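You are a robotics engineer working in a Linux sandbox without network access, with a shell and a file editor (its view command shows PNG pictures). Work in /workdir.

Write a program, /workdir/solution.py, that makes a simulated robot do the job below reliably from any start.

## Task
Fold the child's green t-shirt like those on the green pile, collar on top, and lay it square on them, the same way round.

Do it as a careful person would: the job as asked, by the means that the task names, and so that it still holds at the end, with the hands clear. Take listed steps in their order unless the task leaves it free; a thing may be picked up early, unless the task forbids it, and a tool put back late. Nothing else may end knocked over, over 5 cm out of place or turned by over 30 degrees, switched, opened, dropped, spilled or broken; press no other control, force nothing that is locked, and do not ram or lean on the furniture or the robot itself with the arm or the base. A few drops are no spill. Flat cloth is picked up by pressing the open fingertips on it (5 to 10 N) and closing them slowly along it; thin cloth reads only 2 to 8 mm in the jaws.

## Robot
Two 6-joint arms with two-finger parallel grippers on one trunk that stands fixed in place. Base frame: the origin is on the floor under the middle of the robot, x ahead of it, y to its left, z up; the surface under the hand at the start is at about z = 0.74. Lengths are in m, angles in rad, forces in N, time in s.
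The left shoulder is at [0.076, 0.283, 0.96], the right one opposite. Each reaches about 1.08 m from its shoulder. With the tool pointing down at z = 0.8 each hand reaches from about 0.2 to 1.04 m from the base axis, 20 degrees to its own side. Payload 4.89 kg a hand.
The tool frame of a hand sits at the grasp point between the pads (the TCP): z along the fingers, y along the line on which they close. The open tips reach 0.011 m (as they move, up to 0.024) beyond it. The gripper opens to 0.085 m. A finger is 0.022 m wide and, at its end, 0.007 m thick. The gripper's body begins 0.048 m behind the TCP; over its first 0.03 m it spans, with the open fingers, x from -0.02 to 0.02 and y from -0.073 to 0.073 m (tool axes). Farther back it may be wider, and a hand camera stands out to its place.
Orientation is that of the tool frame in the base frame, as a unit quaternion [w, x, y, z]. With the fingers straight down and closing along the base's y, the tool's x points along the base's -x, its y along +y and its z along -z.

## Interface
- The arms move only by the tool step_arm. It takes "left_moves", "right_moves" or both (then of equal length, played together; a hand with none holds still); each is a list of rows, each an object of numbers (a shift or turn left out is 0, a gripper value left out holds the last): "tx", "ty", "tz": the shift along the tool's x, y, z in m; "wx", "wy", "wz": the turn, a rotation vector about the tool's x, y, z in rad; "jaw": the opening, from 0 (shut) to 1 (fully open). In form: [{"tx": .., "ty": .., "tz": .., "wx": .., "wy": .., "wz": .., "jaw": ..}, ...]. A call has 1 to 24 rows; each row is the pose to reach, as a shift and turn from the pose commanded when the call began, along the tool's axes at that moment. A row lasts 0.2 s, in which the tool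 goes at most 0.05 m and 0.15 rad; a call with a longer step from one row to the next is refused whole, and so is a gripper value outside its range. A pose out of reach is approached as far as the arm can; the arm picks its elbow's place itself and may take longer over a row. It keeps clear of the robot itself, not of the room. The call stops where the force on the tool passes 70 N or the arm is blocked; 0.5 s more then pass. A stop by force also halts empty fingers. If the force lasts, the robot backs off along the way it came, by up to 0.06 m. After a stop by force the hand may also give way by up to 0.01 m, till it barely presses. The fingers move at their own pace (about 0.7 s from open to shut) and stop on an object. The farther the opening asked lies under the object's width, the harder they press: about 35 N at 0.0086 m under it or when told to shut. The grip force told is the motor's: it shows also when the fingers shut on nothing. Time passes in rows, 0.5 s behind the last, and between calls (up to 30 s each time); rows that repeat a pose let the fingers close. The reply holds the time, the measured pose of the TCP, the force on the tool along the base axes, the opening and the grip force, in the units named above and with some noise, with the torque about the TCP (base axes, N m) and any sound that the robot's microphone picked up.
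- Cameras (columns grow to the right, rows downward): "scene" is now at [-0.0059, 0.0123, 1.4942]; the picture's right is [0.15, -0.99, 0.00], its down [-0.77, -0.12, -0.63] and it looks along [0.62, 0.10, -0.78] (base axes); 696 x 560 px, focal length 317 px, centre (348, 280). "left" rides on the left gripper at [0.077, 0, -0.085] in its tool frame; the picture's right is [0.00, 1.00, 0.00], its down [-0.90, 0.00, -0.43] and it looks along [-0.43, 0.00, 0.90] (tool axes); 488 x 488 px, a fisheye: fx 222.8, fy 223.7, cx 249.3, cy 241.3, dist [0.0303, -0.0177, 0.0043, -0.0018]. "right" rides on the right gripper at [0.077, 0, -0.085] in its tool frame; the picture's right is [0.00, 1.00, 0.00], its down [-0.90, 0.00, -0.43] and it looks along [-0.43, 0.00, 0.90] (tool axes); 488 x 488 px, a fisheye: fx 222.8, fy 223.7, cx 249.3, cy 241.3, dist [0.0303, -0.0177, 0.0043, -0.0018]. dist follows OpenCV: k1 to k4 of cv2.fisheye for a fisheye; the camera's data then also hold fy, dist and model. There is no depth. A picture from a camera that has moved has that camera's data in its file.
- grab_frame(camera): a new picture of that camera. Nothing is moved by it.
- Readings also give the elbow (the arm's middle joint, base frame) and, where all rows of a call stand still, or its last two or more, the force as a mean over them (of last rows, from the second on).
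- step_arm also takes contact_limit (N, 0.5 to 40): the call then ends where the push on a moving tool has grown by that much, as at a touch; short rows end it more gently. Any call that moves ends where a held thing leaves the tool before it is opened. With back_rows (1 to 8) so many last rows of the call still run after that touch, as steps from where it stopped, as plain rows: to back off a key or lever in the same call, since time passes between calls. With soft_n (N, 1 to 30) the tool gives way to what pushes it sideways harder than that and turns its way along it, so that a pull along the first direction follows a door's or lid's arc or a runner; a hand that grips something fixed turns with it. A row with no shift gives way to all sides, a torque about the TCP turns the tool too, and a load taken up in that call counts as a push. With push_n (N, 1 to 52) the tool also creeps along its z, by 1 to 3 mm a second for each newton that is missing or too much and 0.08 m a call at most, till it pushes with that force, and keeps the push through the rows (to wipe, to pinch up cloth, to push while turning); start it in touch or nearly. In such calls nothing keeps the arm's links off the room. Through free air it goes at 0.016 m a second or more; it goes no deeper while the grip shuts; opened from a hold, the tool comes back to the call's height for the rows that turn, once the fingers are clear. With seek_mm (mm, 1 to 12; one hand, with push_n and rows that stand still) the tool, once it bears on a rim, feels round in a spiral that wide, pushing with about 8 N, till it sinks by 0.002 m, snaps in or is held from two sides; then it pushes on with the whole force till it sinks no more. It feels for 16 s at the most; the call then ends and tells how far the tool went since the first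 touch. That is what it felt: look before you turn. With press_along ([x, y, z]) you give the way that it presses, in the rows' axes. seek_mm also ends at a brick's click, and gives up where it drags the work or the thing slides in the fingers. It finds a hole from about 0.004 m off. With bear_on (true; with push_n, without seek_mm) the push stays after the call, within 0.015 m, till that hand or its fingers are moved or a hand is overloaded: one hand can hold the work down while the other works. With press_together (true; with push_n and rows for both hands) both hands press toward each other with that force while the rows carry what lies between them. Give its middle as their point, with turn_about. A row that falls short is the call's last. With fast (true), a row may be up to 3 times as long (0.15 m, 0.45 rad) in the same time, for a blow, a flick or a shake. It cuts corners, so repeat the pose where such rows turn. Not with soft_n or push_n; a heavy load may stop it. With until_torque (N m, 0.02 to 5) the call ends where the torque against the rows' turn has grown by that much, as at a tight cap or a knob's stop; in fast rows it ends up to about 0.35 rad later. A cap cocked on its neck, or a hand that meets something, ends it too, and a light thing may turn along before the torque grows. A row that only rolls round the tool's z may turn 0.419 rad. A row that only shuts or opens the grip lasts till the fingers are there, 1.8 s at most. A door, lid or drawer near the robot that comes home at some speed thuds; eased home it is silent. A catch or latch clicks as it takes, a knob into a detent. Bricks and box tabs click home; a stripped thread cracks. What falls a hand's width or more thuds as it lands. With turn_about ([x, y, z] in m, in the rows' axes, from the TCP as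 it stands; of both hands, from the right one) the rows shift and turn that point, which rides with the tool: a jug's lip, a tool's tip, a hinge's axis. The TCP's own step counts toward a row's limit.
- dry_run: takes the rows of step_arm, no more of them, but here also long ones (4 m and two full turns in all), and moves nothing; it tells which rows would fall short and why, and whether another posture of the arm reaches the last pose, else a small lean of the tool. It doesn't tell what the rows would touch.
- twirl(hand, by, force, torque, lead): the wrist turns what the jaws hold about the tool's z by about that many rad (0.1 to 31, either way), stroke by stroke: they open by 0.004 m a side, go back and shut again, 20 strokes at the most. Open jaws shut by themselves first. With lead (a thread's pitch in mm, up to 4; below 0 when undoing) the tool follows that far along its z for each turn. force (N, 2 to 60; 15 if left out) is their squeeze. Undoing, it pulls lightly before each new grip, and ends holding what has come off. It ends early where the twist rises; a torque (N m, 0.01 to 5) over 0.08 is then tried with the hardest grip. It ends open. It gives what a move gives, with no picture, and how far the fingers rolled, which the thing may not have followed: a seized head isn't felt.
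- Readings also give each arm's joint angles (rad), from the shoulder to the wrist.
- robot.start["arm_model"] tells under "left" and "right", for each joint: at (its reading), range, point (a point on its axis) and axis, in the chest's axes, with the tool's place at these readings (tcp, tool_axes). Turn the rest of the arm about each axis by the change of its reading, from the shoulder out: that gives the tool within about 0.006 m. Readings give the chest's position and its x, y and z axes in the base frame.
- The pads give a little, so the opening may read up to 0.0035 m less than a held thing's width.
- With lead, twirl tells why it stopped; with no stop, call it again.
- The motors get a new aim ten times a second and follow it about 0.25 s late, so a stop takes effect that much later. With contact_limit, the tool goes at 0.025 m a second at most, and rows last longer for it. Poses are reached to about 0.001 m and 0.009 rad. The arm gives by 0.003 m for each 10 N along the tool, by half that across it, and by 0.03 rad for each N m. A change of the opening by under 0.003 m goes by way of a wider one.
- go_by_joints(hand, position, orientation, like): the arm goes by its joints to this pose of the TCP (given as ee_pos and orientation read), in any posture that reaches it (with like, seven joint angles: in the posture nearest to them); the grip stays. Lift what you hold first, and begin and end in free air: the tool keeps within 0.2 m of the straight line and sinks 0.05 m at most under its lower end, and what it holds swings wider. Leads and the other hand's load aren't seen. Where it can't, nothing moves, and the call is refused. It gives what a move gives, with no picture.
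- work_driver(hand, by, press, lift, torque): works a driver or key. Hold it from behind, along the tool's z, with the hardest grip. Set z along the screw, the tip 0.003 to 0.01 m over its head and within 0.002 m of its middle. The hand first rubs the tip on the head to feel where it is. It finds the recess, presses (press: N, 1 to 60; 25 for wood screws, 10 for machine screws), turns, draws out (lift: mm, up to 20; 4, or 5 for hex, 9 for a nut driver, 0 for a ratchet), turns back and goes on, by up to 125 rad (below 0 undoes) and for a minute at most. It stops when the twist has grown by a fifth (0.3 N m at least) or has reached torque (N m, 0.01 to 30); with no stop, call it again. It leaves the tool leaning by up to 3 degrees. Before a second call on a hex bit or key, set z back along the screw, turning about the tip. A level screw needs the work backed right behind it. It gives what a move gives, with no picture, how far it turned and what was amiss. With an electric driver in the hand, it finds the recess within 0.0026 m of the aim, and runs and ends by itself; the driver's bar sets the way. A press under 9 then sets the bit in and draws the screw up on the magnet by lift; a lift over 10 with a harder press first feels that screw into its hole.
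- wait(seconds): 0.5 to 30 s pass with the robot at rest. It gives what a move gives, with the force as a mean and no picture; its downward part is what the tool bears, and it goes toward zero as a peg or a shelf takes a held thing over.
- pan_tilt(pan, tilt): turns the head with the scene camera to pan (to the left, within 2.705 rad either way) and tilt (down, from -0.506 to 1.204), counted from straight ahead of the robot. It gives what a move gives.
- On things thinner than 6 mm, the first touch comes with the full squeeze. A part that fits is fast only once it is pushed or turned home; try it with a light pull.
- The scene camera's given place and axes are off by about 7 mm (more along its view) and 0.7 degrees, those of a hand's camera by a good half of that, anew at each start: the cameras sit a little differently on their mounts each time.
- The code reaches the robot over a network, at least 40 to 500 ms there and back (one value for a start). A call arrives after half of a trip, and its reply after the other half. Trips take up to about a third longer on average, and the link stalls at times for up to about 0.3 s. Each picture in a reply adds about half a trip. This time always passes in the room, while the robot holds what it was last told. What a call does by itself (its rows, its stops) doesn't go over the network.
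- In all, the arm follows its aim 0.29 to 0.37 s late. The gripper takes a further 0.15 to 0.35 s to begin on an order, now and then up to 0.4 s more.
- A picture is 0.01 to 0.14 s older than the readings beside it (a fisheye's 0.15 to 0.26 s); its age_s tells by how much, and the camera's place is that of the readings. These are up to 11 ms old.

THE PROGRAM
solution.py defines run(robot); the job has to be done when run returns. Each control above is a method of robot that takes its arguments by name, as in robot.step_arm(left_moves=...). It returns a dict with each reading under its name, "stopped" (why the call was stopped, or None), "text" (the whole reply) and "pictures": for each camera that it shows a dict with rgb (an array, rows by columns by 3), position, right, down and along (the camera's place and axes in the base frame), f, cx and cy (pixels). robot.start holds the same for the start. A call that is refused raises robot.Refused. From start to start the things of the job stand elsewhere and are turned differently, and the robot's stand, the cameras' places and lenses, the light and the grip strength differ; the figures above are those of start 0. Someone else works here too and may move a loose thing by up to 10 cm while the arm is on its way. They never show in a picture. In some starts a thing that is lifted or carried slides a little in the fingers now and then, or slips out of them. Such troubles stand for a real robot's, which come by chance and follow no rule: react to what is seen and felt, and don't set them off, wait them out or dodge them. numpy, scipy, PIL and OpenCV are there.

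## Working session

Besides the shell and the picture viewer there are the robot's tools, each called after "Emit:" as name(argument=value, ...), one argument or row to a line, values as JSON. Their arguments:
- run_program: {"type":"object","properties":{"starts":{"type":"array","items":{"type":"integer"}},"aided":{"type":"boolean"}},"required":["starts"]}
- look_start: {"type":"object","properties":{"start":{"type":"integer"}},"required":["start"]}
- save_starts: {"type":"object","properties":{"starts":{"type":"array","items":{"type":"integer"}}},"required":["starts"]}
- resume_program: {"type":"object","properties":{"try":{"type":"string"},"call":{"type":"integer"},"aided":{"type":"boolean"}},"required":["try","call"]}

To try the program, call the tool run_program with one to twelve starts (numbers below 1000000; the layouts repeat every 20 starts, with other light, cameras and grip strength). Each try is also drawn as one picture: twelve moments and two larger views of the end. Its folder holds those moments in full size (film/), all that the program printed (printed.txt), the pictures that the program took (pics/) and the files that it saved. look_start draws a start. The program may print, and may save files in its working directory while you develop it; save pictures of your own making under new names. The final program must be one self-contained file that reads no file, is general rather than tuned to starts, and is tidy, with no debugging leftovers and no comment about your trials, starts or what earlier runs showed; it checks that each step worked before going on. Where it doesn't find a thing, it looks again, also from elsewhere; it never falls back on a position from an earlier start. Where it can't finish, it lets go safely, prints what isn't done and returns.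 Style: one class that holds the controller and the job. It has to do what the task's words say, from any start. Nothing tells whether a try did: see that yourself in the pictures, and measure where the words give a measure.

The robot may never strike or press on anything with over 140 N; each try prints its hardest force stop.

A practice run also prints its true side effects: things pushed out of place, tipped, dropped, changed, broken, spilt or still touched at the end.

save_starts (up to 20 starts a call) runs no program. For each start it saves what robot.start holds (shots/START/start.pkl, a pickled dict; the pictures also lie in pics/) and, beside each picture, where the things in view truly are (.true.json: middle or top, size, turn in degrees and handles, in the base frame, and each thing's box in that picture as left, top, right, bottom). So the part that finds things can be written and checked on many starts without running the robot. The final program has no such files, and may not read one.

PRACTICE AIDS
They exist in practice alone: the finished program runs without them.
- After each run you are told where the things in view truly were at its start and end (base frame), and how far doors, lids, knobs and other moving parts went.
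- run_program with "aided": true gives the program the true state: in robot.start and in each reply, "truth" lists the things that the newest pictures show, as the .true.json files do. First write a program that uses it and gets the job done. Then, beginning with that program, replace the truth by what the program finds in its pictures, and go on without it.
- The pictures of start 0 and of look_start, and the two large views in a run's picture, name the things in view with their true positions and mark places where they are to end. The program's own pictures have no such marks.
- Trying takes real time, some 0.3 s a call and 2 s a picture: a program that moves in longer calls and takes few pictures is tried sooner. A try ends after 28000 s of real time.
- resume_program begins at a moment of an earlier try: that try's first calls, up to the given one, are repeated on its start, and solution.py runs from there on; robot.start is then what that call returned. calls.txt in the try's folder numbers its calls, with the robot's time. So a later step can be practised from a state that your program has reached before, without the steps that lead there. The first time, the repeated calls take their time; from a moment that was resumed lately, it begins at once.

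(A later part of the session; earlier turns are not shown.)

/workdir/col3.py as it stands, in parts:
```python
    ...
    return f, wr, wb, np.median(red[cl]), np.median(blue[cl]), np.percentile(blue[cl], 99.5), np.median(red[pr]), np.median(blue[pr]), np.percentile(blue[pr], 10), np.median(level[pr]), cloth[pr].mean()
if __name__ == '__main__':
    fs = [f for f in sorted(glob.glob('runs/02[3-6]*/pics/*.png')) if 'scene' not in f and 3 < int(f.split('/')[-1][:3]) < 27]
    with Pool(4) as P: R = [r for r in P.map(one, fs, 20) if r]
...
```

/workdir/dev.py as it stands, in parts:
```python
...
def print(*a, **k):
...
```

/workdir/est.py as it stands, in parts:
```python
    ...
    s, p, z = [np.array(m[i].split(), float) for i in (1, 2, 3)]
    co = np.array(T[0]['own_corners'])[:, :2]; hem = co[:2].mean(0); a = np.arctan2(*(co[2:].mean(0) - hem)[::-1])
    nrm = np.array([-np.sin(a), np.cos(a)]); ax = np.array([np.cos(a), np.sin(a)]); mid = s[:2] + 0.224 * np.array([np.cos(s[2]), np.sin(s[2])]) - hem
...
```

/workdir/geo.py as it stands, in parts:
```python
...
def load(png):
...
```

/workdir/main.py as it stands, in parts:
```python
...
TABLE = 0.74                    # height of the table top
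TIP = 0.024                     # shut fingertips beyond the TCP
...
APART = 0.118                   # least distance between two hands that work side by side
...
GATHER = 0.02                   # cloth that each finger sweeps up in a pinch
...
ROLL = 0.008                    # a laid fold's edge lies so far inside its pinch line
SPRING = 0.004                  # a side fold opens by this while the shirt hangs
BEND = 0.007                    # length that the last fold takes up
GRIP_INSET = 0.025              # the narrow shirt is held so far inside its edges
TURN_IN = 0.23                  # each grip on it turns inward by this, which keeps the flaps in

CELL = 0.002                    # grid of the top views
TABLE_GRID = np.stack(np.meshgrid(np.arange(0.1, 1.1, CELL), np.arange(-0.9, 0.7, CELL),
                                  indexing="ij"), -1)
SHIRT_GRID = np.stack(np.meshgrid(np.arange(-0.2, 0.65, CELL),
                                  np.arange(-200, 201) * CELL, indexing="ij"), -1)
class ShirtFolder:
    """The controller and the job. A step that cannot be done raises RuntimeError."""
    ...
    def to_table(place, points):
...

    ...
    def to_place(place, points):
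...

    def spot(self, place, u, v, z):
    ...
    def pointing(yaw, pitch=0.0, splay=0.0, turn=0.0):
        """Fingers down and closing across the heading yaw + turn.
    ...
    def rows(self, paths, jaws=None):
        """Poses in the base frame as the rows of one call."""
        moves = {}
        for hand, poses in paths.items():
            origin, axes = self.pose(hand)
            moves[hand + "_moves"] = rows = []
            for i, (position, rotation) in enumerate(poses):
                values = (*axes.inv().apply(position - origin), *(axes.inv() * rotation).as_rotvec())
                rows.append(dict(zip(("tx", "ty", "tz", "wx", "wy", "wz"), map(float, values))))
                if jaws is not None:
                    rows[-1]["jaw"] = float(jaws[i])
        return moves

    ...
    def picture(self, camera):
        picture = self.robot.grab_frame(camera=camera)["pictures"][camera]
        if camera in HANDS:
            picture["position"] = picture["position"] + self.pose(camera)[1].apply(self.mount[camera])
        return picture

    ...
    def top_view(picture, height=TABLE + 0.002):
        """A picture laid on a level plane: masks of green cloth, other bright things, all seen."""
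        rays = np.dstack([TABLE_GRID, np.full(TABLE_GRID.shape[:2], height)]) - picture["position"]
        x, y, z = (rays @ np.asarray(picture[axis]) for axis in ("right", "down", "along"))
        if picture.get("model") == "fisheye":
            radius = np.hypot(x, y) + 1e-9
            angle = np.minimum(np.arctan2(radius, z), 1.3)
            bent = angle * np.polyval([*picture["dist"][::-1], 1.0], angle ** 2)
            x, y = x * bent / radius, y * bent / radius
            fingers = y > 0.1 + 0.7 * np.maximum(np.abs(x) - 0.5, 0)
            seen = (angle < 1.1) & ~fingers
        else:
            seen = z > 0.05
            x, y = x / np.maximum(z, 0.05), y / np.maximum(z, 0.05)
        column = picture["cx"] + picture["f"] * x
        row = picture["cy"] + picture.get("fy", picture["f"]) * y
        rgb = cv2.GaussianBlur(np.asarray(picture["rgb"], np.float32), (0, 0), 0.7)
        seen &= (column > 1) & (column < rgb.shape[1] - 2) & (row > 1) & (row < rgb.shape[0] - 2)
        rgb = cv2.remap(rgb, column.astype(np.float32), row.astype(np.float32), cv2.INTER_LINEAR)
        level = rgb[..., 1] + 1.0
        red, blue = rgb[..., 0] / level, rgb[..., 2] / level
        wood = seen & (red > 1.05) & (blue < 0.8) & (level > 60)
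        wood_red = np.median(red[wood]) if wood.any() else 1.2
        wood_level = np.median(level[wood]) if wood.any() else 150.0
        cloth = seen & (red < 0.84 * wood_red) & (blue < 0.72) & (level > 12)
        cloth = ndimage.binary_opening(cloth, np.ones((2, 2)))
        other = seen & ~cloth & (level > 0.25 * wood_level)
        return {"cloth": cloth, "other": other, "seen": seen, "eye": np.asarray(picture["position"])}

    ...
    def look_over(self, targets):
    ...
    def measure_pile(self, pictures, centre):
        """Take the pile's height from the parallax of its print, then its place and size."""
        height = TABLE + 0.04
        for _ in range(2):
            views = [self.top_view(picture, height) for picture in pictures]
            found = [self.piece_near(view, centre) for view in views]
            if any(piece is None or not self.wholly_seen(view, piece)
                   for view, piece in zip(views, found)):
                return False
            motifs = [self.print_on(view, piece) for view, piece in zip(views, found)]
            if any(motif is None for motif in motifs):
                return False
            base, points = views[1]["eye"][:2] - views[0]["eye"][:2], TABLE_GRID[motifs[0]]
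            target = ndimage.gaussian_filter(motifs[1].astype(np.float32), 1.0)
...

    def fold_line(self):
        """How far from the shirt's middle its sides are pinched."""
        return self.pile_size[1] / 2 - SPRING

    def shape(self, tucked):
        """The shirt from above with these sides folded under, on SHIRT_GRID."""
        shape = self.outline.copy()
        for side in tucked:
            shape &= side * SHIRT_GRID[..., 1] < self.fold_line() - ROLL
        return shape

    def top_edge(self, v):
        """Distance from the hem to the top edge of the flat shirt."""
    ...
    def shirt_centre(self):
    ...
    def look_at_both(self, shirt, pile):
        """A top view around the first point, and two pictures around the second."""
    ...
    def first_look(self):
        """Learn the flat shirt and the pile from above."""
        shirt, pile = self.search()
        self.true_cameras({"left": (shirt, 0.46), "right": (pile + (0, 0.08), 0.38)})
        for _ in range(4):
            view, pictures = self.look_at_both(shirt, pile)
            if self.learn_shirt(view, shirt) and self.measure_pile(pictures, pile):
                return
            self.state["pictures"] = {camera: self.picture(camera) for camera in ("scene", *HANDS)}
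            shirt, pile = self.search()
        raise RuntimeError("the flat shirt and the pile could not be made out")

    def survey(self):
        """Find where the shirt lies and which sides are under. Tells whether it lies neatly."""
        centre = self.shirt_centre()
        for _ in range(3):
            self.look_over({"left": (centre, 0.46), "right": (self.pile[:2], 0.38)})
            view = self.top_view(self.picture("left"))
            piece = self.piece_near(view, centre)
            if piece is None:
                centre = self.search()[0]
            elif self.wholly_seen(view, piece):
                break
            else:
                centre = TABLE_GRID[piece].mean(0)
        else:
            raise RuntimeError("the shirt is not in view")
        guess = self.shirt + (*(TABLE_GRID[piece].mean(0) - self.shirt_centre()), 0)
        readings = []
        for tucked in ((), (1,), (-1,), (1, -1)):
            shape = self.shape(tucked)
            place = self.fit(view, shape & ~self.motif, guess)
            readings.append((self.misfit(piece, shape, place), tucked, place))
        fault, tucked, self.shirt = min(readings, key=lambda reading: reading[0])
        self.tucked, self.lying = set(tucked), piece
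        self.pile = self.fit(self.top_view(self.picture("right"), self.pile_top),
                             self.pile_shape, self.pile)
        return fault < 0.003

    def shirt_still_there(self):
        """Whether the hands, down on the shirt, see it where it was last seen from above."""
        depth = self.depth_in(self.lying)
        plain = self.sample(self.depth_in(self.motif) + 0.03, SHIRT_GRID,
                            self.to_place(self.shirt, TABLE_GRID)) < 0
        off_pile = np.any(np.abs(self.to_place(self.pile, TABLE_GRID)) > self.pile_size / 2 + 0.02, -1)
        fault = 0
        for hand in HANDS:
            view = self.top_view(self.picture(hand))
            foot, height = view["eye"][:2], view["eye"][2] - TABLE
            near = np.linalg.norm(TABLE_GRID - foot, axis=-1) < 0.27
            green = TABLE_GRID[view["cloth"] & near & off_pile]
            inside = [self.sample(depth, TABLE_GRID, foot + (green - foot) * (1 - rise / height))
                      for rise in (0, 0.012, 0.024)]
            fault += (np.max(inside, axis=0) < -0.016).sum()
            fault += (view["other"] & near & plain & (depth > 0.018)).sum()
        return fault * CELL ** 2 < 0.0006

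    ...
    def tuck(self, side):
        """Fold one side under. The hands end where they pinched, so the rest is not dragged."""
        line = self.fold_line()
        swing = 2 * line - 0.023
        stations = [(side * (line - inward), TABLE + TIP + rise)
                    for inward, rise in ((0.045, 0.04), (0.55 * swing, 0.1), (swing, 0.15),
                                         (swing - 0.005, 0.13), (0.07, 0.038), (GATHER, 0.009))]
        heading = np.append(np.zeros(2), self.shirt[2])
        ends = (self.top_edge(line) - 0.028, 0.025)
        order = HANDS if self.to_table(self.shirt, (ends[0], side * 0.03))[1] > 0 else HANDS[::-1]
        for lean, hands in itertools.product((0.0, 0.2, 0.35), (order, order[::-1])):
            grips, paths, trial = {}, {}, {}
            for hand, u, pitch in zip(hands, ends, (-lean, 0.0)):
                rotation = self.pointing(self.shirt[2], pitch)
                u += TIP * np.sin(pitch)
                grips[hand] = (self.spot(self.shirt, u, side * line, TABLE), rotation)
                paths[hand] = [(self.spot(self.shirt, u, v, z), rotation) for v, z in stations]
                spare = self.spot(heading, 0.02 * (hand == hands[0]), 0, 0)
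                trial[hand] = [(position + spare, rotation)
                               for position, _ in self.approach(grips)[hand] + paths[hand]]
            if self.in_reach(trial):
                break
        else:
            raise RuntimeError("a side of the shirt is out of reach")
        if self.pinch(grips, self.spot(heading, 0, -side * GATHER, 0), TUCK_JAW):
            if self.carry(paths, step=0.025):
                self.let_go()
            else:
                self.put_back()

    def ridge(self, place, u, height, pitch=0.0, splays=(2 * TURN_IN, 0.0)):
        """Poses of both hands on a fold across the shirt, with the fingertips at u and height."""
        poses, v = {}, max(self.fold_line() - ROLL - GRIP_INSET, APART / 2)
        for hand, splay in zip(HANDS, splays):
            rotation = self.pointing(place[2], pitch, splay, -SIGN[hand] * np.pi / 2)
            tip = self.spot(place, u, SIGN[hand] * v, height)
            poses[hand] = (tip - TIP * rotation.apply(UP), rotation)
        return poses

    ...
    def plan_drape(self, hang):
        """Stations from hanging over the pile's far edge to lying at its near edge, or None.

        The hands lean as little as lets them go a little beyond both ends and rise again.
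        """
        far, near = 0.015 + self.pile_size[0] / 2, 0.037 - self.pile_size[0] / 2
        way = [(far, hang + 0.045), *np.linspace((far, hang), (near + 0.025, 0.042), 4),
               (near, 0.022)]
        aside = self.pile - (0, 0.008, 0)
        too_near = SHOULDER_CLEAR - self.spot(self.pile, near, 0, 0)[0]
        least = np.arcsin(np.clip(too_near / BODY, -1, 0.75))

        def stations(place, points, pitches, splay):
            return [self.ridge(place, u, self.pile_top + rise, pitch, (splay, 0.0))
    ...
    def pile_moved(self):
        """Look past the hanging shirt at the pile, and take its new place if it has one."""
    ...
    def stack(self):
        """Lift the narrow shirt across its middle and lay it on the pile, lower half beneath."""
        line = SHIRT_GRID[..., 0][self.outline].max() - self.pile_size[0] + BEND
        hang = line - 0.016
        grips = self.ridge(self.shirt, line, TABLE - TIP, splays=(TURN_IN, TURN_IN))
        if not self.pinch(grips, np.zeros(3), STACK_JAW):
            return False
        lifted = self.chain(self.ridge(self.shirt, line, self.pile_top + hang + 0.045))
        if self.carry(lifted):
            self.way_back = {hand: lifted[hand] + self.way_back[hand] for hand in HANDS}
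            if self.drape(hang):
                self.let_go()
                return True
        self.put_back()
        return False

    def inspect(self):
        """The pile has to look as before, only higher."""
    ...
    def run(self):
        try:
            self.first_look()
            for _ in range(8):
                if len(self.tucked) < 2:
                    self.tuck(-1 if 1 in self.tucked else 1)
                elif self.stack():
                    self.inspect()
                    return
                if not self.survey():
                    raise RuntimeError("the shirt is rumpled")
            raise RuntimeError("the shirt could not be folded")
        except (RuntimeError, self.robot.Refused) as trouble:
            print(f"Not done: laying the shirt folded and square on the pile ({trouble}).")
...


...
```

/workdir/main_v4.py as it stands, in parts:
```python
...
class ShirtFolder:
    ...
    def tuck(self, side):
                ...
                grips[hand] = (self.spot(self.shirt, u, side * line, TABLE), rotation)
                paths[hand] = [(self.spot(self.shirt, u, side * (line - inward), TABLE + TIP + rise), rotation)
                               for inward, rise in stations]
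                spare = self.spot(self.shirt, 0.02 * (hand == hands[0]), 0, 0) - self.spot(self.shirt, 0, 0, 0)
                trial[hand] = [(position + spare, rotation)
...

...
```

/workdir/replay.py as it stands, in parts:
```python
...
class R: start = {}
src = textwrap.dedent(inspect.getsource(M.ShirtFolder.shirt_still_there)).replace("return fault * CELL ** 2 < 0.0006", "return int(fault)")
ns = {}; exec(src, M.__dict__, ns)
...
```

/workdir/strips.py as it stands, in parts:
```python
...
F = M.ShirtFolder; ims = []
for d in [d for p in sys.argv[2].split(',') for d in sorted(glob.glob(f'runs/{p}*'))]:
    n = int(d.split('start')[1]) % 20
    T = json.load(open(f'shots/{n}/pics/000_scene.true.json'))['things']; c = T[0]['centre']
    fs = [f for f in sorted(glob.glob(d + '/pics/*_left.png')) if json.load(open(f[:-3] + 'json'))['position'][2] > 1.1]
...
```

```bash
cd /workdir; cp main.py main_v5.py; python - <<'E'
s=open('main.py').read()
def rep(a,b):
    global s
    assert s.count(a)==1,(s.count(a),a)
    s=s.replace(a,b)
rep('''        wood = seen & (red > 1.05) & (blue < 0.8) & (level > 60)
        wood_red = np.median(red[wood]) if wood.any() else 1.2
        wood_level = np.median(level[wood]) if wood.any() else 150.0
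        cloth = seen & (red < 0.84 * wood_red) & (blue < 0.72) & (level > 12)
        cloth = ndimage.binary_opening(cloth, np.ones((2, 2)))
''','''        exposed = seen & (level > 12) & (rgb[..., 0] < 235)
        wood = exposed & (red > 1.05) & (blue < 0.8) & (level > 60)
        wood_red, wood_blue, wood_level = (
            [np.median(part[wood]) for part in (red, blue, level)] if wood.any() else (1.2, 0.7, 150))
        cloth = exposed & (red < 0.84 * wood_red) & (red / wood_red + blue / wood_blue < 1.8)
        cloth = ndimage.binary_opening(cloth, np.ones((2, 2)))
''')
rep('''        """A picture laid on a level plane: masks of green cloth, other bright things, all seen."""
''','''        """A picture laid on a level plane: masks of green cloth, other bright things, all seen.

        Colours are judged against the wood of the table, which takes out the light's cast.
        """
''')
rep('''        for _ in range(4):
            view, pictures = self.look_at_both(shirt, pile)
''','''        for aside in VIEWPOINTS:
            view, pictures = self.look_at_both(shirt + aside, pile + np.abs(aside) / 2)
''')
rep('''    def survey(self):
        """Find where the shirt lies and which sides are under. Tells whether it lies neatly."""
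''','''    def survey(self, aside):
        """Find where the shirt lies and which sides are under. Tells whether it lies neatly."""
''')
rep('''self.look_over({"left": (centre, 0.46), "right": (self.pile[:2], 0.38)})''','''self.look_over({"left": (centre + aside, 0.46), "right": (self.pile[:2], 0.38)})''')
rep('''                if not self.survey():
''','''                if not any(self.survey(aside) for aside in VIEWPOINTS):
''')
rep('''        for _ in range(2):
            _, pictures = self.look_at_both(self.shirt_centre(), place[:2])
''','''        for aside in VIEWPOINTS:
            _, pictures = self.look_at_both(self.shirt_centre(), place[:2] + np.abs(aside) / 2)
''')
rep('''CELL = 0.002 ''','''VIEWPOINTS = np.array([(0.0, 0.0), (0.04, 0.07), (0.04, -0.07), (0.08, 0.0)])   # for looking again
CELL = 0.002 ''')
rep('''BEND = 0.007 ''','''TAPER = 0.006                   # it runs inward by this toward the hem, where it opens most
BEND = 0.007 ''')
rep('''GRIP_INSET = 0.025              # the narrow shirt is held so far inside its edges''','''GRIP_INSET = 0.037              # the narrow shirt is held so far inside the pile's width''')
rep('''    def fold_line(self):
        """How far from the shirt's middle its sides are pinched."""
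        return self.pile_size[1] / 2 - SPRING
''','''    def length(self):
        return SHIRT_GRID[..., 0][self.outline].max()

    def fold_line(self, u):
        """How far from the shirt's middle its sides are pinched, at u from the hem."""
        return self.pile_size[1] / 2 - SPRING - TAPER * (1 - u / self.length())
''')
rep('''side * SHIRT_GRID[..., 1] < self.fold_line() - ROLL''','''side * SHIRT_GRID[..., 1] < self.fold_line(SHIRT_GRID[..., 0]) - ROLL''')
rep('''        line = self.fold_line()
        swing = 2 * line - 0.023
        stations = [(side * (line - inward), TABLE + TIP + rise)
                    for inward, rise in ((0.045, 0.04), (0.55 * swing, 0.1), (swing, 0.15),
                                         (swing - 0.005, 0.13), (0.07, 0.038), (GATHER, 0.009))]
        heading = np.append(np.zeros(2), self.shirt[2])
        ends = (self.top_edge(line) - 0.028, 0.025)
''','''        shoulder = self.fold_line(self.length())
        swing = 2 * shoulder - 0.023
        stations = ((0.045, 0.04), (0.55 * swing, 0.1), (swing, 0.15), (swing - 0.005, 0.13),
                    (0.07, 0.038), (GATHER, 0.009))
        heading = np.append(np.zeros(2), self.shirt[2])
        ends = (self.top_edge(shoulder) - 0.028, 0.025)
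''')
rep('''                rotation = self.pointing(self.shirt[2], pitch)
                u += TIP * np.sin(pitch)
''','''                rotation, line = self.pointing(self.shirt[2], pitch), self.fold_line(u)
                u += TIP * np.sin(pitch)
''')
rep('''                paths[hand] = [(self.spot(self.shirt, u, v, z), rotation) for v, z in stations]
''','''                paths[hand] = [(self.spot(self.shirt, u, side * (line - inward), TABLE + TIP + rise),
                                rotation) for inward, rise in stations]
''')
rep('''max(self.fold_line() - ROLL - GRIP_INSET, APART / 2)''','''max(self.pile_size[1] / 2 - GRIP_INSET, APART / 2)''')
rep('''line = SHIRT_GRID[..., 0][self.outline].max() - self.pile_size[0] + BEND''','''line = self.length() - self.pile_size[0] + BEND''')
rep('''far, near = 0.015 + self.pile_size[0] / 2, 0.037 - self.pile_size[0] / 2''','''far, near = 0.012 + self.pile_size[0] / 2, 0.034 - self.pile_size[0] / 2''')
open('main.py','w').write(s)
E
cat > replay3.py <<'E'
# usage: replay3.py module prefix - the vision of a whole try, replayed on its stored pictures
import sys, glob, json, importlib, inspect, textwrap, numpy as np, geo
from scipy.spatial.transform import Rotation
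from multiprocessing import Pool
M = importlib.import_module(sys.argv[1])
src = textwrap.dedent(inspect.getsource(M.ShirtFolder.shirt_still_there)).replace("return fault * CELL ** 2 < 0.0006", "return int(fault)")
ns = {}; exec(src, M.__dict__, ns)
def one(d):
    n = int(d.split('start')[1]) % 20
    T = json.load(open(f'shots/{n}/pics/000_scene.true.json'))['things']
    fs = sorted(glob.glob(d + '/pics/*.png')); q = {h: [f for f in fs[3:] if h in f] for h in M.HANDS}
    whole = len(fs) == 24
    if not whole and '284' not in d: return None
    class R:
        start = {'pictures': {f: geo.load(f) for f in fs[:3]}}
        @staticmethod
        def grab_frame(camera):
            p = geo.load(q[camera].pop(0)); last[camera] = p
            return {'pictures': {camera: dict(p)}}
    last = {}; f = M.ShirtFolder(R); f.hover = lambda *a: True
    def pose(h):
        p = last[h]; r, dn, al = [np.array(p[k]) for k in ('right', 'down', 'along')]
        rot = Rotation.from_matrix(np.array([-0.902 * dn - 0.432 * al, r, -0.432 * dn + 0.902 * al]).T)
        return np.array(p['position']) - rot.apply(M.CAMERA), rot
    f.pose = pose; mis = []; mf = f.misfit
    f.misfit = lambda *a: (mis.append(mf(*a)), mis[-1])[1]
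    try: f.first_look()
    except Exception as e: return d, repr(e)
    co = np.array(T[0]['own_corners'])[:, :2]; hem = co[:2].mean(0); a = np.arctan2(*(co[2:].mean(0) - hem)[::-1])
    e = f.to_place(np.append(hem, a), f.to_table(f.shirt, (0.224, 0))) - (0.224, 0)
    c = [x['centre'] for x in T if x['name'].startswith('folded') and x['centre'][2] > 0.76][0]
    out = [*(1000 * e), 1000 * (f.shirt[2] - a), *(1000 * (f.pile[:2] - c[:2])), *(1000 * f.pile_size), 1000 * f.pile_top]
    if not whole: return d, out + [0] * 6
    for k in range(3):
        out.append(ns['shirt_still_there'](f))
        if k < 2:
            f.survey(*([np.zeros(2)] if hasattr(M, 'VIEWPOINTS') else [])); out.append(1e4 * min(mis[-4:]))
            if len(f.tucked) != k + 1: return d, 'wrong tuck count'
    p0 = f.pile.copy(); ft = f.fit; got = []; f.fit = lambda *a: (got.append(ft(*a)), got[-1])[1]
    f.pile_moved(); out.append(1000 * np.linalg.norm(got[0][:2] - p0[:2]))
    try: f.inspect()
    except Exception as e: return d, repr(e)
    return d, out
if __name__ == '__main__':
    res = [r for r in Pool(4).map(one, [d for p in sys.argv[2].split(',') for d in sorted(glob.glob(f'runs/{p}*'))], 1) if r]
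    np.set_printoptions(precision=1, suppress=True, linewidth=200)
    print([r for r in res if isinstance(r[1], str)]); A = np.array([r[1] for r in res if not isinstance(r[1], str)])
    print(len(A), 'u v yaw | pile x y L W top | still misfit still misfit still pilemoved')
    for k in (np.mean, np.std, np.min, np.max): print(k.__name__, k(A, 0))
E
nproc; time python replay3.py main_v5 024,025,026; time python replay3.py main 024,025,026
```

```text
2
[('runs/026_start284', "KeyError('scene')")]
31 u v yaw | pile x y L W top | still misfit still misfit still pilemoved
mean [  0.3  -0.3  -0.5  -3.2   1.6 212.4 178.7 775.9   3.3   0.    0.6   0.    0.    3.3]
std [ 2.5  1.   4.   1.8  1.8  1.9  1.9  3.8 16.9  0.   2.9  0.1  0.   2.7]
min [ -6.   -2.2 -11.7  -6.2  -1.  207.3 174.2 769.1   0.    0.    0.    0.    0.    0. ]
max [  4.6   1.3   9.4   3.2   8.3 216.  181.9 785.7  96.    0.   16.    0.4   0.   12.3]
[]
32 u v yaw | pile x y L W top | still misfit still misfit still pilemoved
mean [  0.3  -0.3  -0.9  -3.1   1.1 212.5 178.8 776.1   2.6   0.   16.2   5.1  10.9   2.6]
std [ 2.5  1.   4.2  1.1  1.   1.8  1.8  3.9 13.7  0.  87.6  4.8 33.8  1.7]
min [ -6.1  -2.2  -9.6  -5.4  -0.9 207.1 174.6 769.1   0.    0.    0.    0.    0.    0. ]
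max [  4.6   1.4  12.4  -0.4   3.1 215.9 182.  789.6  79.    0.  504.   19.8 171.    7. ]
real	1m53.108s
user	3m43.842s
sys	0m0.589s

real	1m56.077s
user	3m49.003s
sys	0m1.163s
```

```bash
cd /workdir; sed -i 's/^M = importlib.import_module(sys.argv\[1\])/M = importlib.import_module(sys.argv[1]); M.TAPER = float(sys.argv[3]) if len(sys.argv) > 3 else 0.0/' replay3.py; cat >> replay3.py <<'E'
    for r in res:
        if not isinstance(r[1], str) and max(r[1][8], r[1][10], r[1][12]) > 30: print(r[0], np.array(r[1][8:]))
E
python replay3.py main 024,025,026
```

```text
[]
32 u v yaw | pile x y L W top | still misfit still misfit still pilemoved
mean [  0.3  -0.3  -0.9  -3.1   1.1 212.5 178.8 776.1   2.6   0.   16.3   0.   10.9   2.6]
std [ 2.5  1.   4.2  1.1  1.   1.8  1.8  3.9 13.7  0.  88.2  0.2 33.8  1.7]
min [ -6.1  -2.2  -9.6  -5.4  -0.9 207.1 174.6 769.1   0.    0.    0.    0.    0.    0. ]
max [  4.6   1.4  12.4  -0.4   3.1 215.9 182.  789.6  79.    0.  507.    1.  171.    7. ]
runs/024_start251 [  0.    0.    0.    0.  171.    4.4]
runs/025_start253 [  0.    0.  507.    0.    0.    3.8]
runs/025_start260 [ 0.   0.   0.   0.  77.   2.8]
runs/026_start288 [ 1.   0.   0.   0.  53.   0.9]
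runs/026_start294 [79.   0.   0.   0.  48.   3.1]
```

```bash
cd /workdir; cat > cmpv.py <<'E'
import sys, glob, geo, numpy as np, cv2, main as A, main_v5 as B
from PIL import Image
rows = []
for d, k in (('runs/025_start253', 14), ('runs/024_start251', 18), ('runs/025_start260', 18), ('runs/026_start294', 10)):
    fs = sorted(glob.glob(d + '/pics/*.png')); row = []
    for f in fs[k:k + 2]:
        p = geo.load(f); c = np.array(p['position']); i, j = ((c[:2] - A.TABLE_GRID[0, 0]) / A.CELL).astype(int)
        row.append(cv2.resize(p['rgb'], (270, 270)))
        for M in (B, A):
            v = M.ShirtFolder.top_view(p); im = np.zeros(v['cloth'].shape + (3,), 'u1'); im[v['seen']] = 50; im[v['other']] = 200; im[v['cloth']] = (0, 160, 0)
            im = np.pad(im, ((135, 135), (135, 135), (0, 0)))[i:i + 270, j:j + 270]; row.append(im[::-1, ::-1])
    rows.append(np.hstack(row))
Image.fromarray(np.vstack(rows)).save('pics/cmp.png')
E
python cmpv.py
```

```text
(no output)
```

View /workdir/pics/cmp.png

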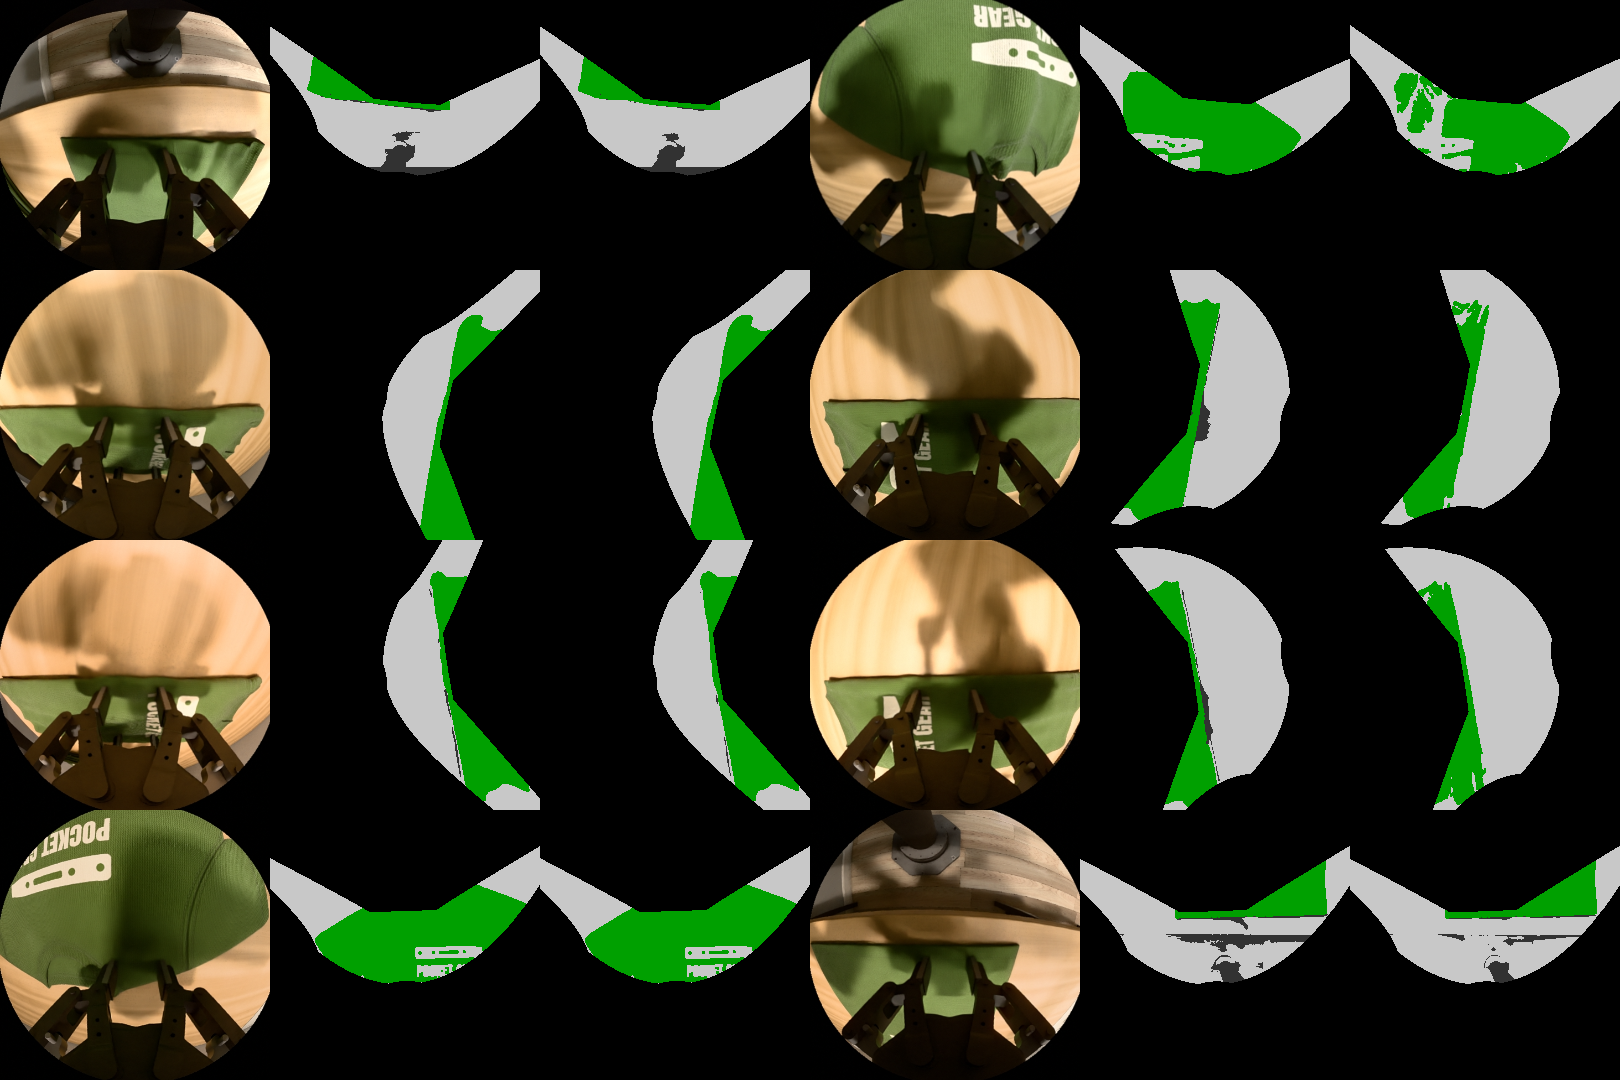

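```bash
cd /workdir; python - <<'E'
s=open('main.py').read()
def rep(a,b):
    global s
    assert s.count(a)==1,(s.count(a),a)
    s=s.replace(a,b)
rep('''        exposed = seen & (level > 12) & (rgb[..., 0] < 235)
        wood = exposed & (red > 1.05) & (blue < 0.8) & (level > 60)
''','''        wood = seen & (red > 1.05) & (blue < 0.8) & (level > 60)
''')
rep('''        cloth = exposed & (red < 0.84 * wood_red) & (red / wood_red + blue / wood_blue < 1.8)
''','''        red, blue = red / wood_red, blue / max(wood_blue, 0.65)
        well_exposed = seen & (level > 12) & (rgb[..., 0] < 235)
        cloth = well_exposed & (red < 0.84) & (red + blue < 1.83)
''')
open('main.py','w').write(s)
E
python replay3.py main 024,025,026
```

```text
[]
32 u v yaw | pile x y L W top | still misfit still misfit still pilemoved
mean [  0.2  -0.2  -0.9  -3.2   1.4 212.3 178.7 776.1   2.5   0.    0.6   0.    0.    2.6]
std [ 2.5  1.1  4.1  1.3  1.1  2.   2.   3.5 13.7  0.   3.   0.1  0.   1.8]
min [ -6.1  -2.6 -11.4  -6.   -1.  207.5 173.5 769.1   0.    0.    0.    0.    0.    0. ]
max [  4.9   1.5   8.3  -0.5   4.  215.4 182.  786.7  79.    0.   17.    0.4   0.    7.4]
runs/026_start294 [79.   0.   0.   0.   0.   4.3]
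```

```bash
cd /workdir; python - <<'E'
s=open('replay3.py').read()
s=s.replace("def one(d):","""import os
_load = geo.load; G = eval(os.environ.get('G', 'None'))
def load(f):
    p = _load(f)
    if G:
        a = p['rgb'].astype('f4') * np.array(G[:3], 'f4'); m = a.mean(-1, keepdims=True)
        p['rgb'] = np.clip(m + (a - m) * G[3], 0, 255).astype('u1')
    return p
geo.load = load
def one(d):""",1)
open('replay3.py','w').write(s)
E
for g in "1.2,1.2,1.2,1" "0.6,0.6,0.6,1" "1.07,1,0.92,1" "0.93,1,1.08,1" "1,1,1,0.8" "1,1,1,1.2"; do echo "== $g"; G=$g python replay3.py main 026 | grep -v -e ^std -e ^mean; done
```

```text
== 1.2,1.2,1.2,1
[]
12 u v yaw | pile x y L W top | still misfit still misfit still pilemoved
min [ -2.3  -2.8  -8.3  -5.2   0.  205.8 170.7 769.1   0.    0.    0.    0.    0.    0. ]
max [  4.6   1.1   4.9  -0.2   3.8 214.  182.  780.7 100.    0.    1.    0.1   0.    7.1]
runs/026_start294 [100.    0.    0.    0.1   0.    3.5]
== 0.6,0.6,0.6,1
[('runs/026_start284', "KeyError('scene')")]
11 u v yaw | pile x y L W top | still misfit still misfit still pilemoved
min [ -0.2  -2.4  -9.7  -6.5   0.2 209.9 176.4 769.1   0.    0.    0.    0.    0.    0.4]
max [  4.9   1.4   2.3  -0.5   4.2 214.3 182.  780.7  79.    0.    2.    0.    0.    9.6]
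runs/026_start294 [79.   0.   0.   0.   0.   2.9]
== 1.07,1,0.92,1
[]
12 u v yaw | pile x y L W top | still misfit still misfit still pilemoved
min [ -3.3  -2.3  -8.5  -6.    0.1 207.2 172.3 769.1   0.    0.    0.    0.    0.    0. ]
max [  4.9   1.7   1.2   3.2   8.5 214.1 182.  780.7  95.    0.    0.    0.    0.   12.4]
runs/026_start294 [95.   0.   0.   0.   0.   6.5]
== 0.93,1,1.08,1
[]
12 u v yaw | pile x y L W top | still misfit still misfit still pilemoved
min [ -2.5  -2.3 -11.   -6.5   0.1 210.1 176.6 769.1   0.    0.    0.    0.    0.    0. ]
max [  4.9   1.3   2.7  -0.2   3.2 215.7 182.  780.7  69.    0.    1.    0.    0.    9.6]
runs/026_start294 [69.  0.  0.  0.  0.  3.]
== 1,1,1,0.8
[]
12 u v yaw | pile x y L W top | still misfit still misfit still pilemoved
min [ -1.3  -2.2  -9.7  -4.4  -0.2 207.3 172.6 769.1   0.    0.    0.    0.    0.    0. ]
max [  5.4   1.2   3.   -0.7   3.  213.5 180.2 780.7  78.    0.    0.    0.    0.    5.5]
runs/026_start294 [78.   0.   0.   0.   0.   3.8]
== 1,1,1,1.2
[]
12 u v yaw | pile x y L W top | still misfit still misfit still pilemoved
min [ -2.4  -2.5  -9.5  -9.1   0.9 208.  173.9 769.1   0.    0.    0.    0.    0.    0. ]
max [  4.1   1.4   3.8   0.    3.8 216.  182.  780.7  89.    0.    1.    0.    0.   13.4]
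runs/026_start294 [89.   0.   0.   0.   0.   5.9]
```

```bash
cd /workdir; cat > v.py <<'E'
_V = [dict(TAPER=0.006), dict(TAPER=0.011)]
_VARIANTS = {n: _V[0] for n in (11, 14, 8, 19, 7, 5)} | {n: _V[1] for n in (16, 18, 2, 0, 3, 17)}
E
cat main.py dev.py v.py var.py > solution.py; python -c "import solution"; rm -f log.txt
```

```text
(no output)
```

Emit:
run_program(
  starts=[331,334,328,339,327,325,336,338,322,320,323,337],
  aided=true,
)

```text
start 331: the program ran to its end; ended at 139 s after 71 calls; force stops 0; side effects: none; picture: runs/027_start331/film.png
truly, at the start (base frame, m): green t-shirt middle [0.473, 0.063, 0.742], its own corners (two of the hem, then the upper outer ends) [[0.279, 0.272, 0.742], [0.213, -0.054, 0.742], [0.535, -0.207, 0.743], [0.636, 0.287, 0.743]], the middle of its top edge [0.672, 0.022, 0.742], 100% lying open; folded green t-shirt middle [0.35, -0.4, 0.771], turned -89.0 degrees; folded green t-shirt middle [0.36, -0.396, 0.75], turned -91.0 degrees; short divider middle [0.47, 0.598, 0.761], turned 0.0 degrees
truly, at the end (base frame, m): green t-shirt middle [0.353, -0.396, 0.798], its own corners (two of the hem, then the upper outer ends) [[0.449, -0.366, 0.784], [0.46, -0.414, 0.793], [0.387, -0.37, 0.802], [0.411, -0.419, 0.795]], the middle of its top edge [0.449, -0.402, 0.806], 24% lying open; folded green t-shirt middle [0.35, -0.4, 0.771], turned -89.0 degrees; folded green t-shirt middle [0.36, -0.396, 0.75], turned -91.0 degrees
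VAR 11 {'TAPER': 0.006}

start 334: the program ran to its end; ended at 117 s after 71 calls; force stops 0; side effects: none; picture: runs/027_start334/film.png
truly, at the start (base frame, m): green t-shirt middle [0.599, 0.085, 0.742], its own corners (two of the hem, then the upper outer ends) [[0.362, 0.244, 0.742], [0.373, -0.088, 0.742], [0.722, -0.163, 0.743], [0.706, 0.341, 0.743]], the middle of its top edge [0.802, 0.092, 0.742], 100% lying open; folded green t-shirt middle [0.5, -0.35, 0.771], turned -89.0 degrees; folded green t-shirt middle [0.51, -0.346, 0.75], turned -91.0 degrees; short divider middle [0.62, 0.648, 0.761], turned 0.0 degrees
truly, at the end (base frame, m): green t-shirt middle [0.494, -0.349, 0.798], its own corners (two of the hem, then the upper outer ends) [[0.6, -0.331, 0.783], [0.586, -0.348, 0.797], [0.511, -0.319, 0.798], [0.531, -0.386, 0.794]], the middle of its top edge [0.594, -0.341, 0.808], 23% lying open; folded green t-shirt middle [0.5, -0.35, 0.771], turned -89.0 degrees; folded green t-shirt middle [0.51, -0.346, 0.75], turned -91.0 degrees
VAR 14 {'TAPER': 0.006}

start 328: the program ran to its end; ended at 116 s after 71 calls; force stops 0; side effects: none; picture: runs/027_start328/film.png
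truly, at the start (base frame, m): green t-shirt middle [0.53, 0.006, 0.742], its own corners (two of the hem, then the upper outer ends) [[0.303, 0.178, 0.742], [0.295, -0.155, 0.742], [0.639, -0.249, 0.743], [0.651, 0.255, 0.743]], the middle of its top edge [0.733, 0.001, 0.742], 100% lying open; folded green t-shirt middle [0.45, -0.4, 0.771], turned -89.0 degrees; folded green t-shirt middle [0.46, -0.396, 0.75], turned -91.0 degrees
truly, at the end (base frame, m): green t-shirt middle [0.451, -0.394, 0.8], its own corners (two of the hem, then the upper outer ends) [[0.548, -0.356, 0.786], [0.514, -0.433, 0.804], [0.482, -0.351, 0.808], [0.494, -0.427, 0.791]], the middle of its top edge [0.547, -0.386, 0.786], 23% lying open; folded green t-shirt middle [0.45, -0.4, 0.771], turned -89.0 degrees; folded green t-shirt middle [0.46, -0.396, 0.75], turned -91.0 degrees
VAR 8 {'TAPER': 0.006}

start 339: the program ran to its end; ended at 104 s after 71 calls; force stops 0; side effects: none; picture: runs/027_start339/film.png
truly, at the start (base frame, m): green t-shirt middle [0.509, 0.007, 0.742], its own corners (two of the hem, then the upper outer ends) [[0.277, 0.172, 0.742], [0.279, -0.161, 0.742], [0.625, -0.244, 0.743], [0.622, 0.26, 0.743]], the middle of its top edge [0.712, 0.008, 0.742], 100% lying open; folded green t-shirt middle [0.35, -0.4, 0.771], turned -89.0 degrees; short divider middle [0.47, 0.598, 0.761], turned 0.0 degrees; folded green t-shirt middle [0.36, -0.396, 0.75], turned -91.0 degrees; divider holder middle [0.47, 0.62, 0.747], turned 0.0 degrees
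truly, at the end (base frame, m): green t-shirt middle [0.344, -0.397, 0.797], its own corners (two of the hem, then the upper outer ends) [[0.448, -0.38, 0.786], [0.447, -0.417, 0.787], [0.377, -0.365, 0.801], [0.399, -0.442, 0.791]], the middle of its top edge [0.443, -0.393, 0.797], 24% lying open; folded green t-shirt middle [0.35, -0.4, 0.771], turned -89.0 degrees; folded green t-shirt middle [0.36, -0.396, 0.75], turned -91.0 degrees
VAR 19 {'TAPER': 0.006}

start 327: the program ran to its end; ended at 111 s after 75 calls; force stops 0; side effects: none; picture: runs/027_start327/film.png
truly, at the start (base frame, m): green t-shirt middle [0.609, 0.144, 0.742], its own corners (two of the hem, then the upper outer ends) [[0.398, 0.336, 0.742], [0.36, 0.005, 0.742], [0.694, -0.119, 0.743], [0.752, 0.382, 0.743]], the middle of its top edge [0.811, 0.121, 0.742], 100% lying open; folded green t-shirt middle [0.45, -0.3, 0.771], turned -89.0 degrees; folded green t-shirt middle [0.46, -0.296, 0.75], turned -91.0 degrees
truly, at the end (base frame, m): green t-shirt middle [0.446, -0.294, 0.798], its own corners (two of the hem, then the upper outer ends) [[0.543, -0.264, 0.784], [0.55, -0.319, 0.788], [0.499, -0.251, 0.805], [0.5, -0.313, 0.793]], the middle of its top edge [0.54, -0.297, 0.794], 25% lying open; folded green t-shirt middle [0.45, -0.3, 0.771], turned -89.0 degrees; folded green t-shirt middle [0.46, -0.296, 0.75], turned -91.0 degrees
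VAR 7 {'TAPER': 0.006}

start 325: the program ran to its end; ended at 105 s after 72 calls; force stops 0; side effects: none; picture: runs/027_start325/film.png
truly, at the start (base frame, m): green t-shirt middle [0.587, 0.008, 0.742], its own corners (two of the hem, then the upper outer ends) [[0.347, 0.163, 0.742], [0.364, -0.17, 0.742], [0.714, -0.238, 0.743], [0.689, 0.266, 0.743]], the middle of its top edge [0.79, 0.019, 0.742], 100% lying open; folded green t-shirt middle [0.5, -0.45, 0.771], turned -89.0 degrees; folded green t-shirt middle [0.51, -0.446, 0.75], turned -91.0 degrees
truly, at the end (base frame, m): green t-shirt middle [0.499, -0.447, 0.798], its own corners (two of the hem, then the upper outer ends) [[0.607, -0.425, 0.785], [0.601, -0.456, 0.789], [0.534, -0.412, 0.803], [0.553, -0.49, 0.793]], the middle of its top edge [0.595, -0.438, 0.805], 23% lying open; folded green t-shirt middle [0.5, -0.45, 0.771], turned -89.0 degrees; folded green t-shirt middle [0.51, -0.446, 0.75], turned -91.0 degrees
VAR 5 {'TAPER': 0.006}

start 336: the program ran to its end; ended at 112 s after 71 calls; force stops 0; side effects: none; picture: runs/027_start336/film.png
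truly, at the start (base frame, m): green t-shirt middle [0.511, 0.04, 0.742], its own corners (two of the hem, then the upper outer ends) [[0.263, 0.181, 0.742], [0.299, -0.15, 0.742], [0.652, -0.199, 0.743], [0.598, 0.303, 0.743]], the middle of its top edge [0.713, 0.061, 0.742], 100% lying open; folded green t-shirt middle [0.4, -0.4, 0.771], turned -89.0 degrees; folded green t-shirt middle [0.41, -0.396, 0.75], turned -91.0 degrees; short divider middle [0.52, 0.598, 0.761], turned 0.0 degrees
truly, at the end (base frame, m): green t-shirt middle [0.399, -0.4, 0.8], its own corners (two of the hem, then the upper outer ends) [[0.492, -0.387, 0.789], [0.492, -0.423, 0.789], [0.428, -0.364, 0.803], [0.448, -0.442, 0.803]], the middle of its top edge [0.499, -0.393, 0.8], 22% lying open; folded green t-shirt middle [0.4, -0.4, 0.771], turned -89.0 degrees; folded green t-shirt middle [0.41, -0.396, 0.75], turned -91.0 degrees
VAR 16 {'TAPER': 0.011}

start 338: the program ran to its end; ended at 113 s after 72 calls; force stops 0; side effects: none; picture: runs/027_start338/film.png
truly, at the start (base frame, m): green t-shirt middle [0.5, -0.074, 0.742], its own corners (two of the hem, then the upper outer ends) [[0.272, 0.096, 0.742], [0.266, -0.237, 0.742], [0.61, -0.328, 0.743], [0.619, 0.176, 0.743]], the middle of its top edge [0.703, -0.078, 0.742], 100% lying open; folded green t-shirt middle [0.4, -0.5, 0.771], turned -89.0 degrees; folded green t-shirt middle [0.41, -0.496, 0.75], turned -91.0 degrees; short divider middle [0.52, 0.498, 0.761], turned 0.0 degrees
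truly, at the end (base frame, m): green t-shirt middle [0.405, -0.498, 0.799], its own corners (two of the hem, then the upper outer ends) [[0.507, -0.459, 0.783], [0.497, -0.506, 0.788], [0.445, -0.469, 0.799], [0.455, -0.536, 0.799]], the middle of its top edge [0.5, -0.48, 0.803], 23% lying open; folded green t-shirt middle [0.4, -0.5, 0.771], turned -89.0 degrees; folded green t-shirt middle [0.41, -0.496, 0.75], turned -91.0 degrees
VAR 18 {'TAPER': 0.011}

start 322: the program ran to its end; ended at 115 s after 72 calls; force stops 0; side effects: none; picture: runs/027_start322/film.png
truly, at the start (base frame, m): green t-shirt middle [0.554, -0.041, 0.742], its own corners (two of the hem, then the upper outer ends) [[0.317, 0.118, 0.742], [0.329, -0.215, 0.742], [0.678, -0.289, 0.743], [0.66, 0.216, 0.743]], the middle of its top edge [0.757, -0.033, 0.742], 100% lying open; folded green t-shirt middle [0.4, -0.5, 0.771], turned -89.0 degrees; folded green t-shirt middle [0.41, -0.495, 0.75], turned -91.0 degrees; short divider middle [0.52, 0.498, 0.761], turned 0.0 degrees
truly, at the end (base frame, m): green t-shirt middle [0.402, -0.494, 0.798], its own corners (two of the hem, then the upper outer ends) [[0.497, -0.465, 0.788], [0.507, -0.516, 0.788], [0.424, -0.477, 0.796], [0.45, -0.542, 0.795]], the middle of its top edge [0.494, -0.492, 0.802], 23% lying open; folded green t-shirt middle [0.4, -0.5, 0.771], turned -89.0 degrees; folded green t-shirt middle [0.41, -0.495, 0.75], turned -91.0 degrees
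VAR 2 {'TAPER': 0.011}

start 320: the program ran to its end; ended at 110 s after 71 calls; force stops 0; side effects: none; picture: runs/027_start320/film.png
truly, at the start (base frame, m): green t-shirt middle [0.639, 0.088, 0.742], its own corners (two of the hem, then the upper outer ends) [[0.382, 0.212, 0.742], [0.44, -0.116, 0.742], [0.795, -0.14, 0.743], [0.708, 0.357, 0.743]], the middle of its top edge [0.839, 0.123, 0.742], 100% lying open; folded green t-shirt middle [0.5, -0.349, 0.771], turned -89.0 degrees; folded green t-shirt middle [0.51, -0.345, 0.75], turned -91.0 degrees; short divider middle [0.62, 0.648, 0.761], turned 0.0 degrees
truly, at the end (base frame, m): green t-shirt middle [0.498, -0.344, 0.799], its own corners (two of the hem, then the upper outer ends) [[0.605, -0.301, 0.786], [0.591, -0.387, 0.787], [0.535, -0.298, 0.801], [0.546, -0.385, 0.796]], the middle of its top edge [0.595, -0.339, 0.79], 23% lying open; folded green t-shirt middle [0.5, -0.349, 0.771], turned -89.0 degrees; folded green t-shirt middle [0.51, -0.345, 0.75], turned -91.0 degrees
VAR 0 {'TAPER': 0.011}

start 323: the program ran to its end; ended at 121 s after 71 calls; force stops 0; side effects: none; picture: runs/027_start323/film.png
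truly, at the start (base frame, m): green t-shirt middle [0.547, 0.035, 0.742], its own corners (two of the hem, then the upper outer ends) [[0.325, 0.213, 0.742], [0.307, -0.119, 0.742], [0.648, -0.223, 0.743], [0.675, 0.28, 0.743]], the middle of its top edge [0.75, 0.024, 0.742], 100% lying open; folded green t-shirt middle [0.4, -0.4, 0.771], turned -89.0 degrees; folded green t-shirt middle [0.41, -0.396, 0.75], turned -91.0 degrees; short divider middle [0.52, 0.598, 0.761], turned 0.0 degrees; divider holder middle [0.52, 0.62, 0.747], turned 0.0 degrees; long divider middle [0.52, 0.645, 0.761], turned 0.0 degrees
truly, at the end (base frame, m): green t-shirt middle [0.403, -0.397, 0.797], its own corners (two of the hem, then the upper outer ends) [[0.499, -0.372, 0.79], [0.498, -0.409, 0.791], [0.438, -0.372, 0.806], [0.457, -0.432, 0.793]], the middle of its top edge [0.499, -0.392, 0.793], 24% lying open; folded green t-shirt middle [0.4, -0.4, 0.771], turned -89.0 degrees; folded green t-shirt middle [0.41, -0.396, 0.75], turned -91.0 degrees
VAR 3 {'TAPER': 0.011}

start 337: the program ran to its end; ended at 125 s after 75 calls; force stops 0; side effects: none; picture: runs/027_start337/film.png
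truly, at the start (base frame, m): green t-shirt middle [0.641, 0.063, 0.742], its own corners (two of the hem, then the upper outer ends) [[0.447, 0.271, 0.742], [0.381, -0.055, 0.742], [0.704, -0.207, 0.743], [0.803, 0.288, 0.743]], the middle of its top edge [0.84, 0.023, 0.742], 100% lying open; folded green t-shirt middle [0.5, -0.4, 0.771], turned -89.0 degrees; folded green t-shirt middle [0.51, -0.396, 0.75], turned -91.0 degrees
truly, at the end (base frame, m): green t-shirt middle [0.494, -0.397, 0.799], its own corners (two of the hem, then the upper outer ends) [[0.598, -0.378, 0.784], [0.602, -0.405, 0.795], [0.528, -0.385, 0.797], [0.521, -0.469, 0.789]], the middle of its top edge [0.593, -0.392, 0.806], 22% lying open; folded green t-shirt middle [0.5, -0.4, 0.771], turned -89.0 degrees; folded green t-shirt middle [0.51, -0.396, 0.75], turned -91.0 degrees
VAR 17 {'TAPER': 0.011}
```

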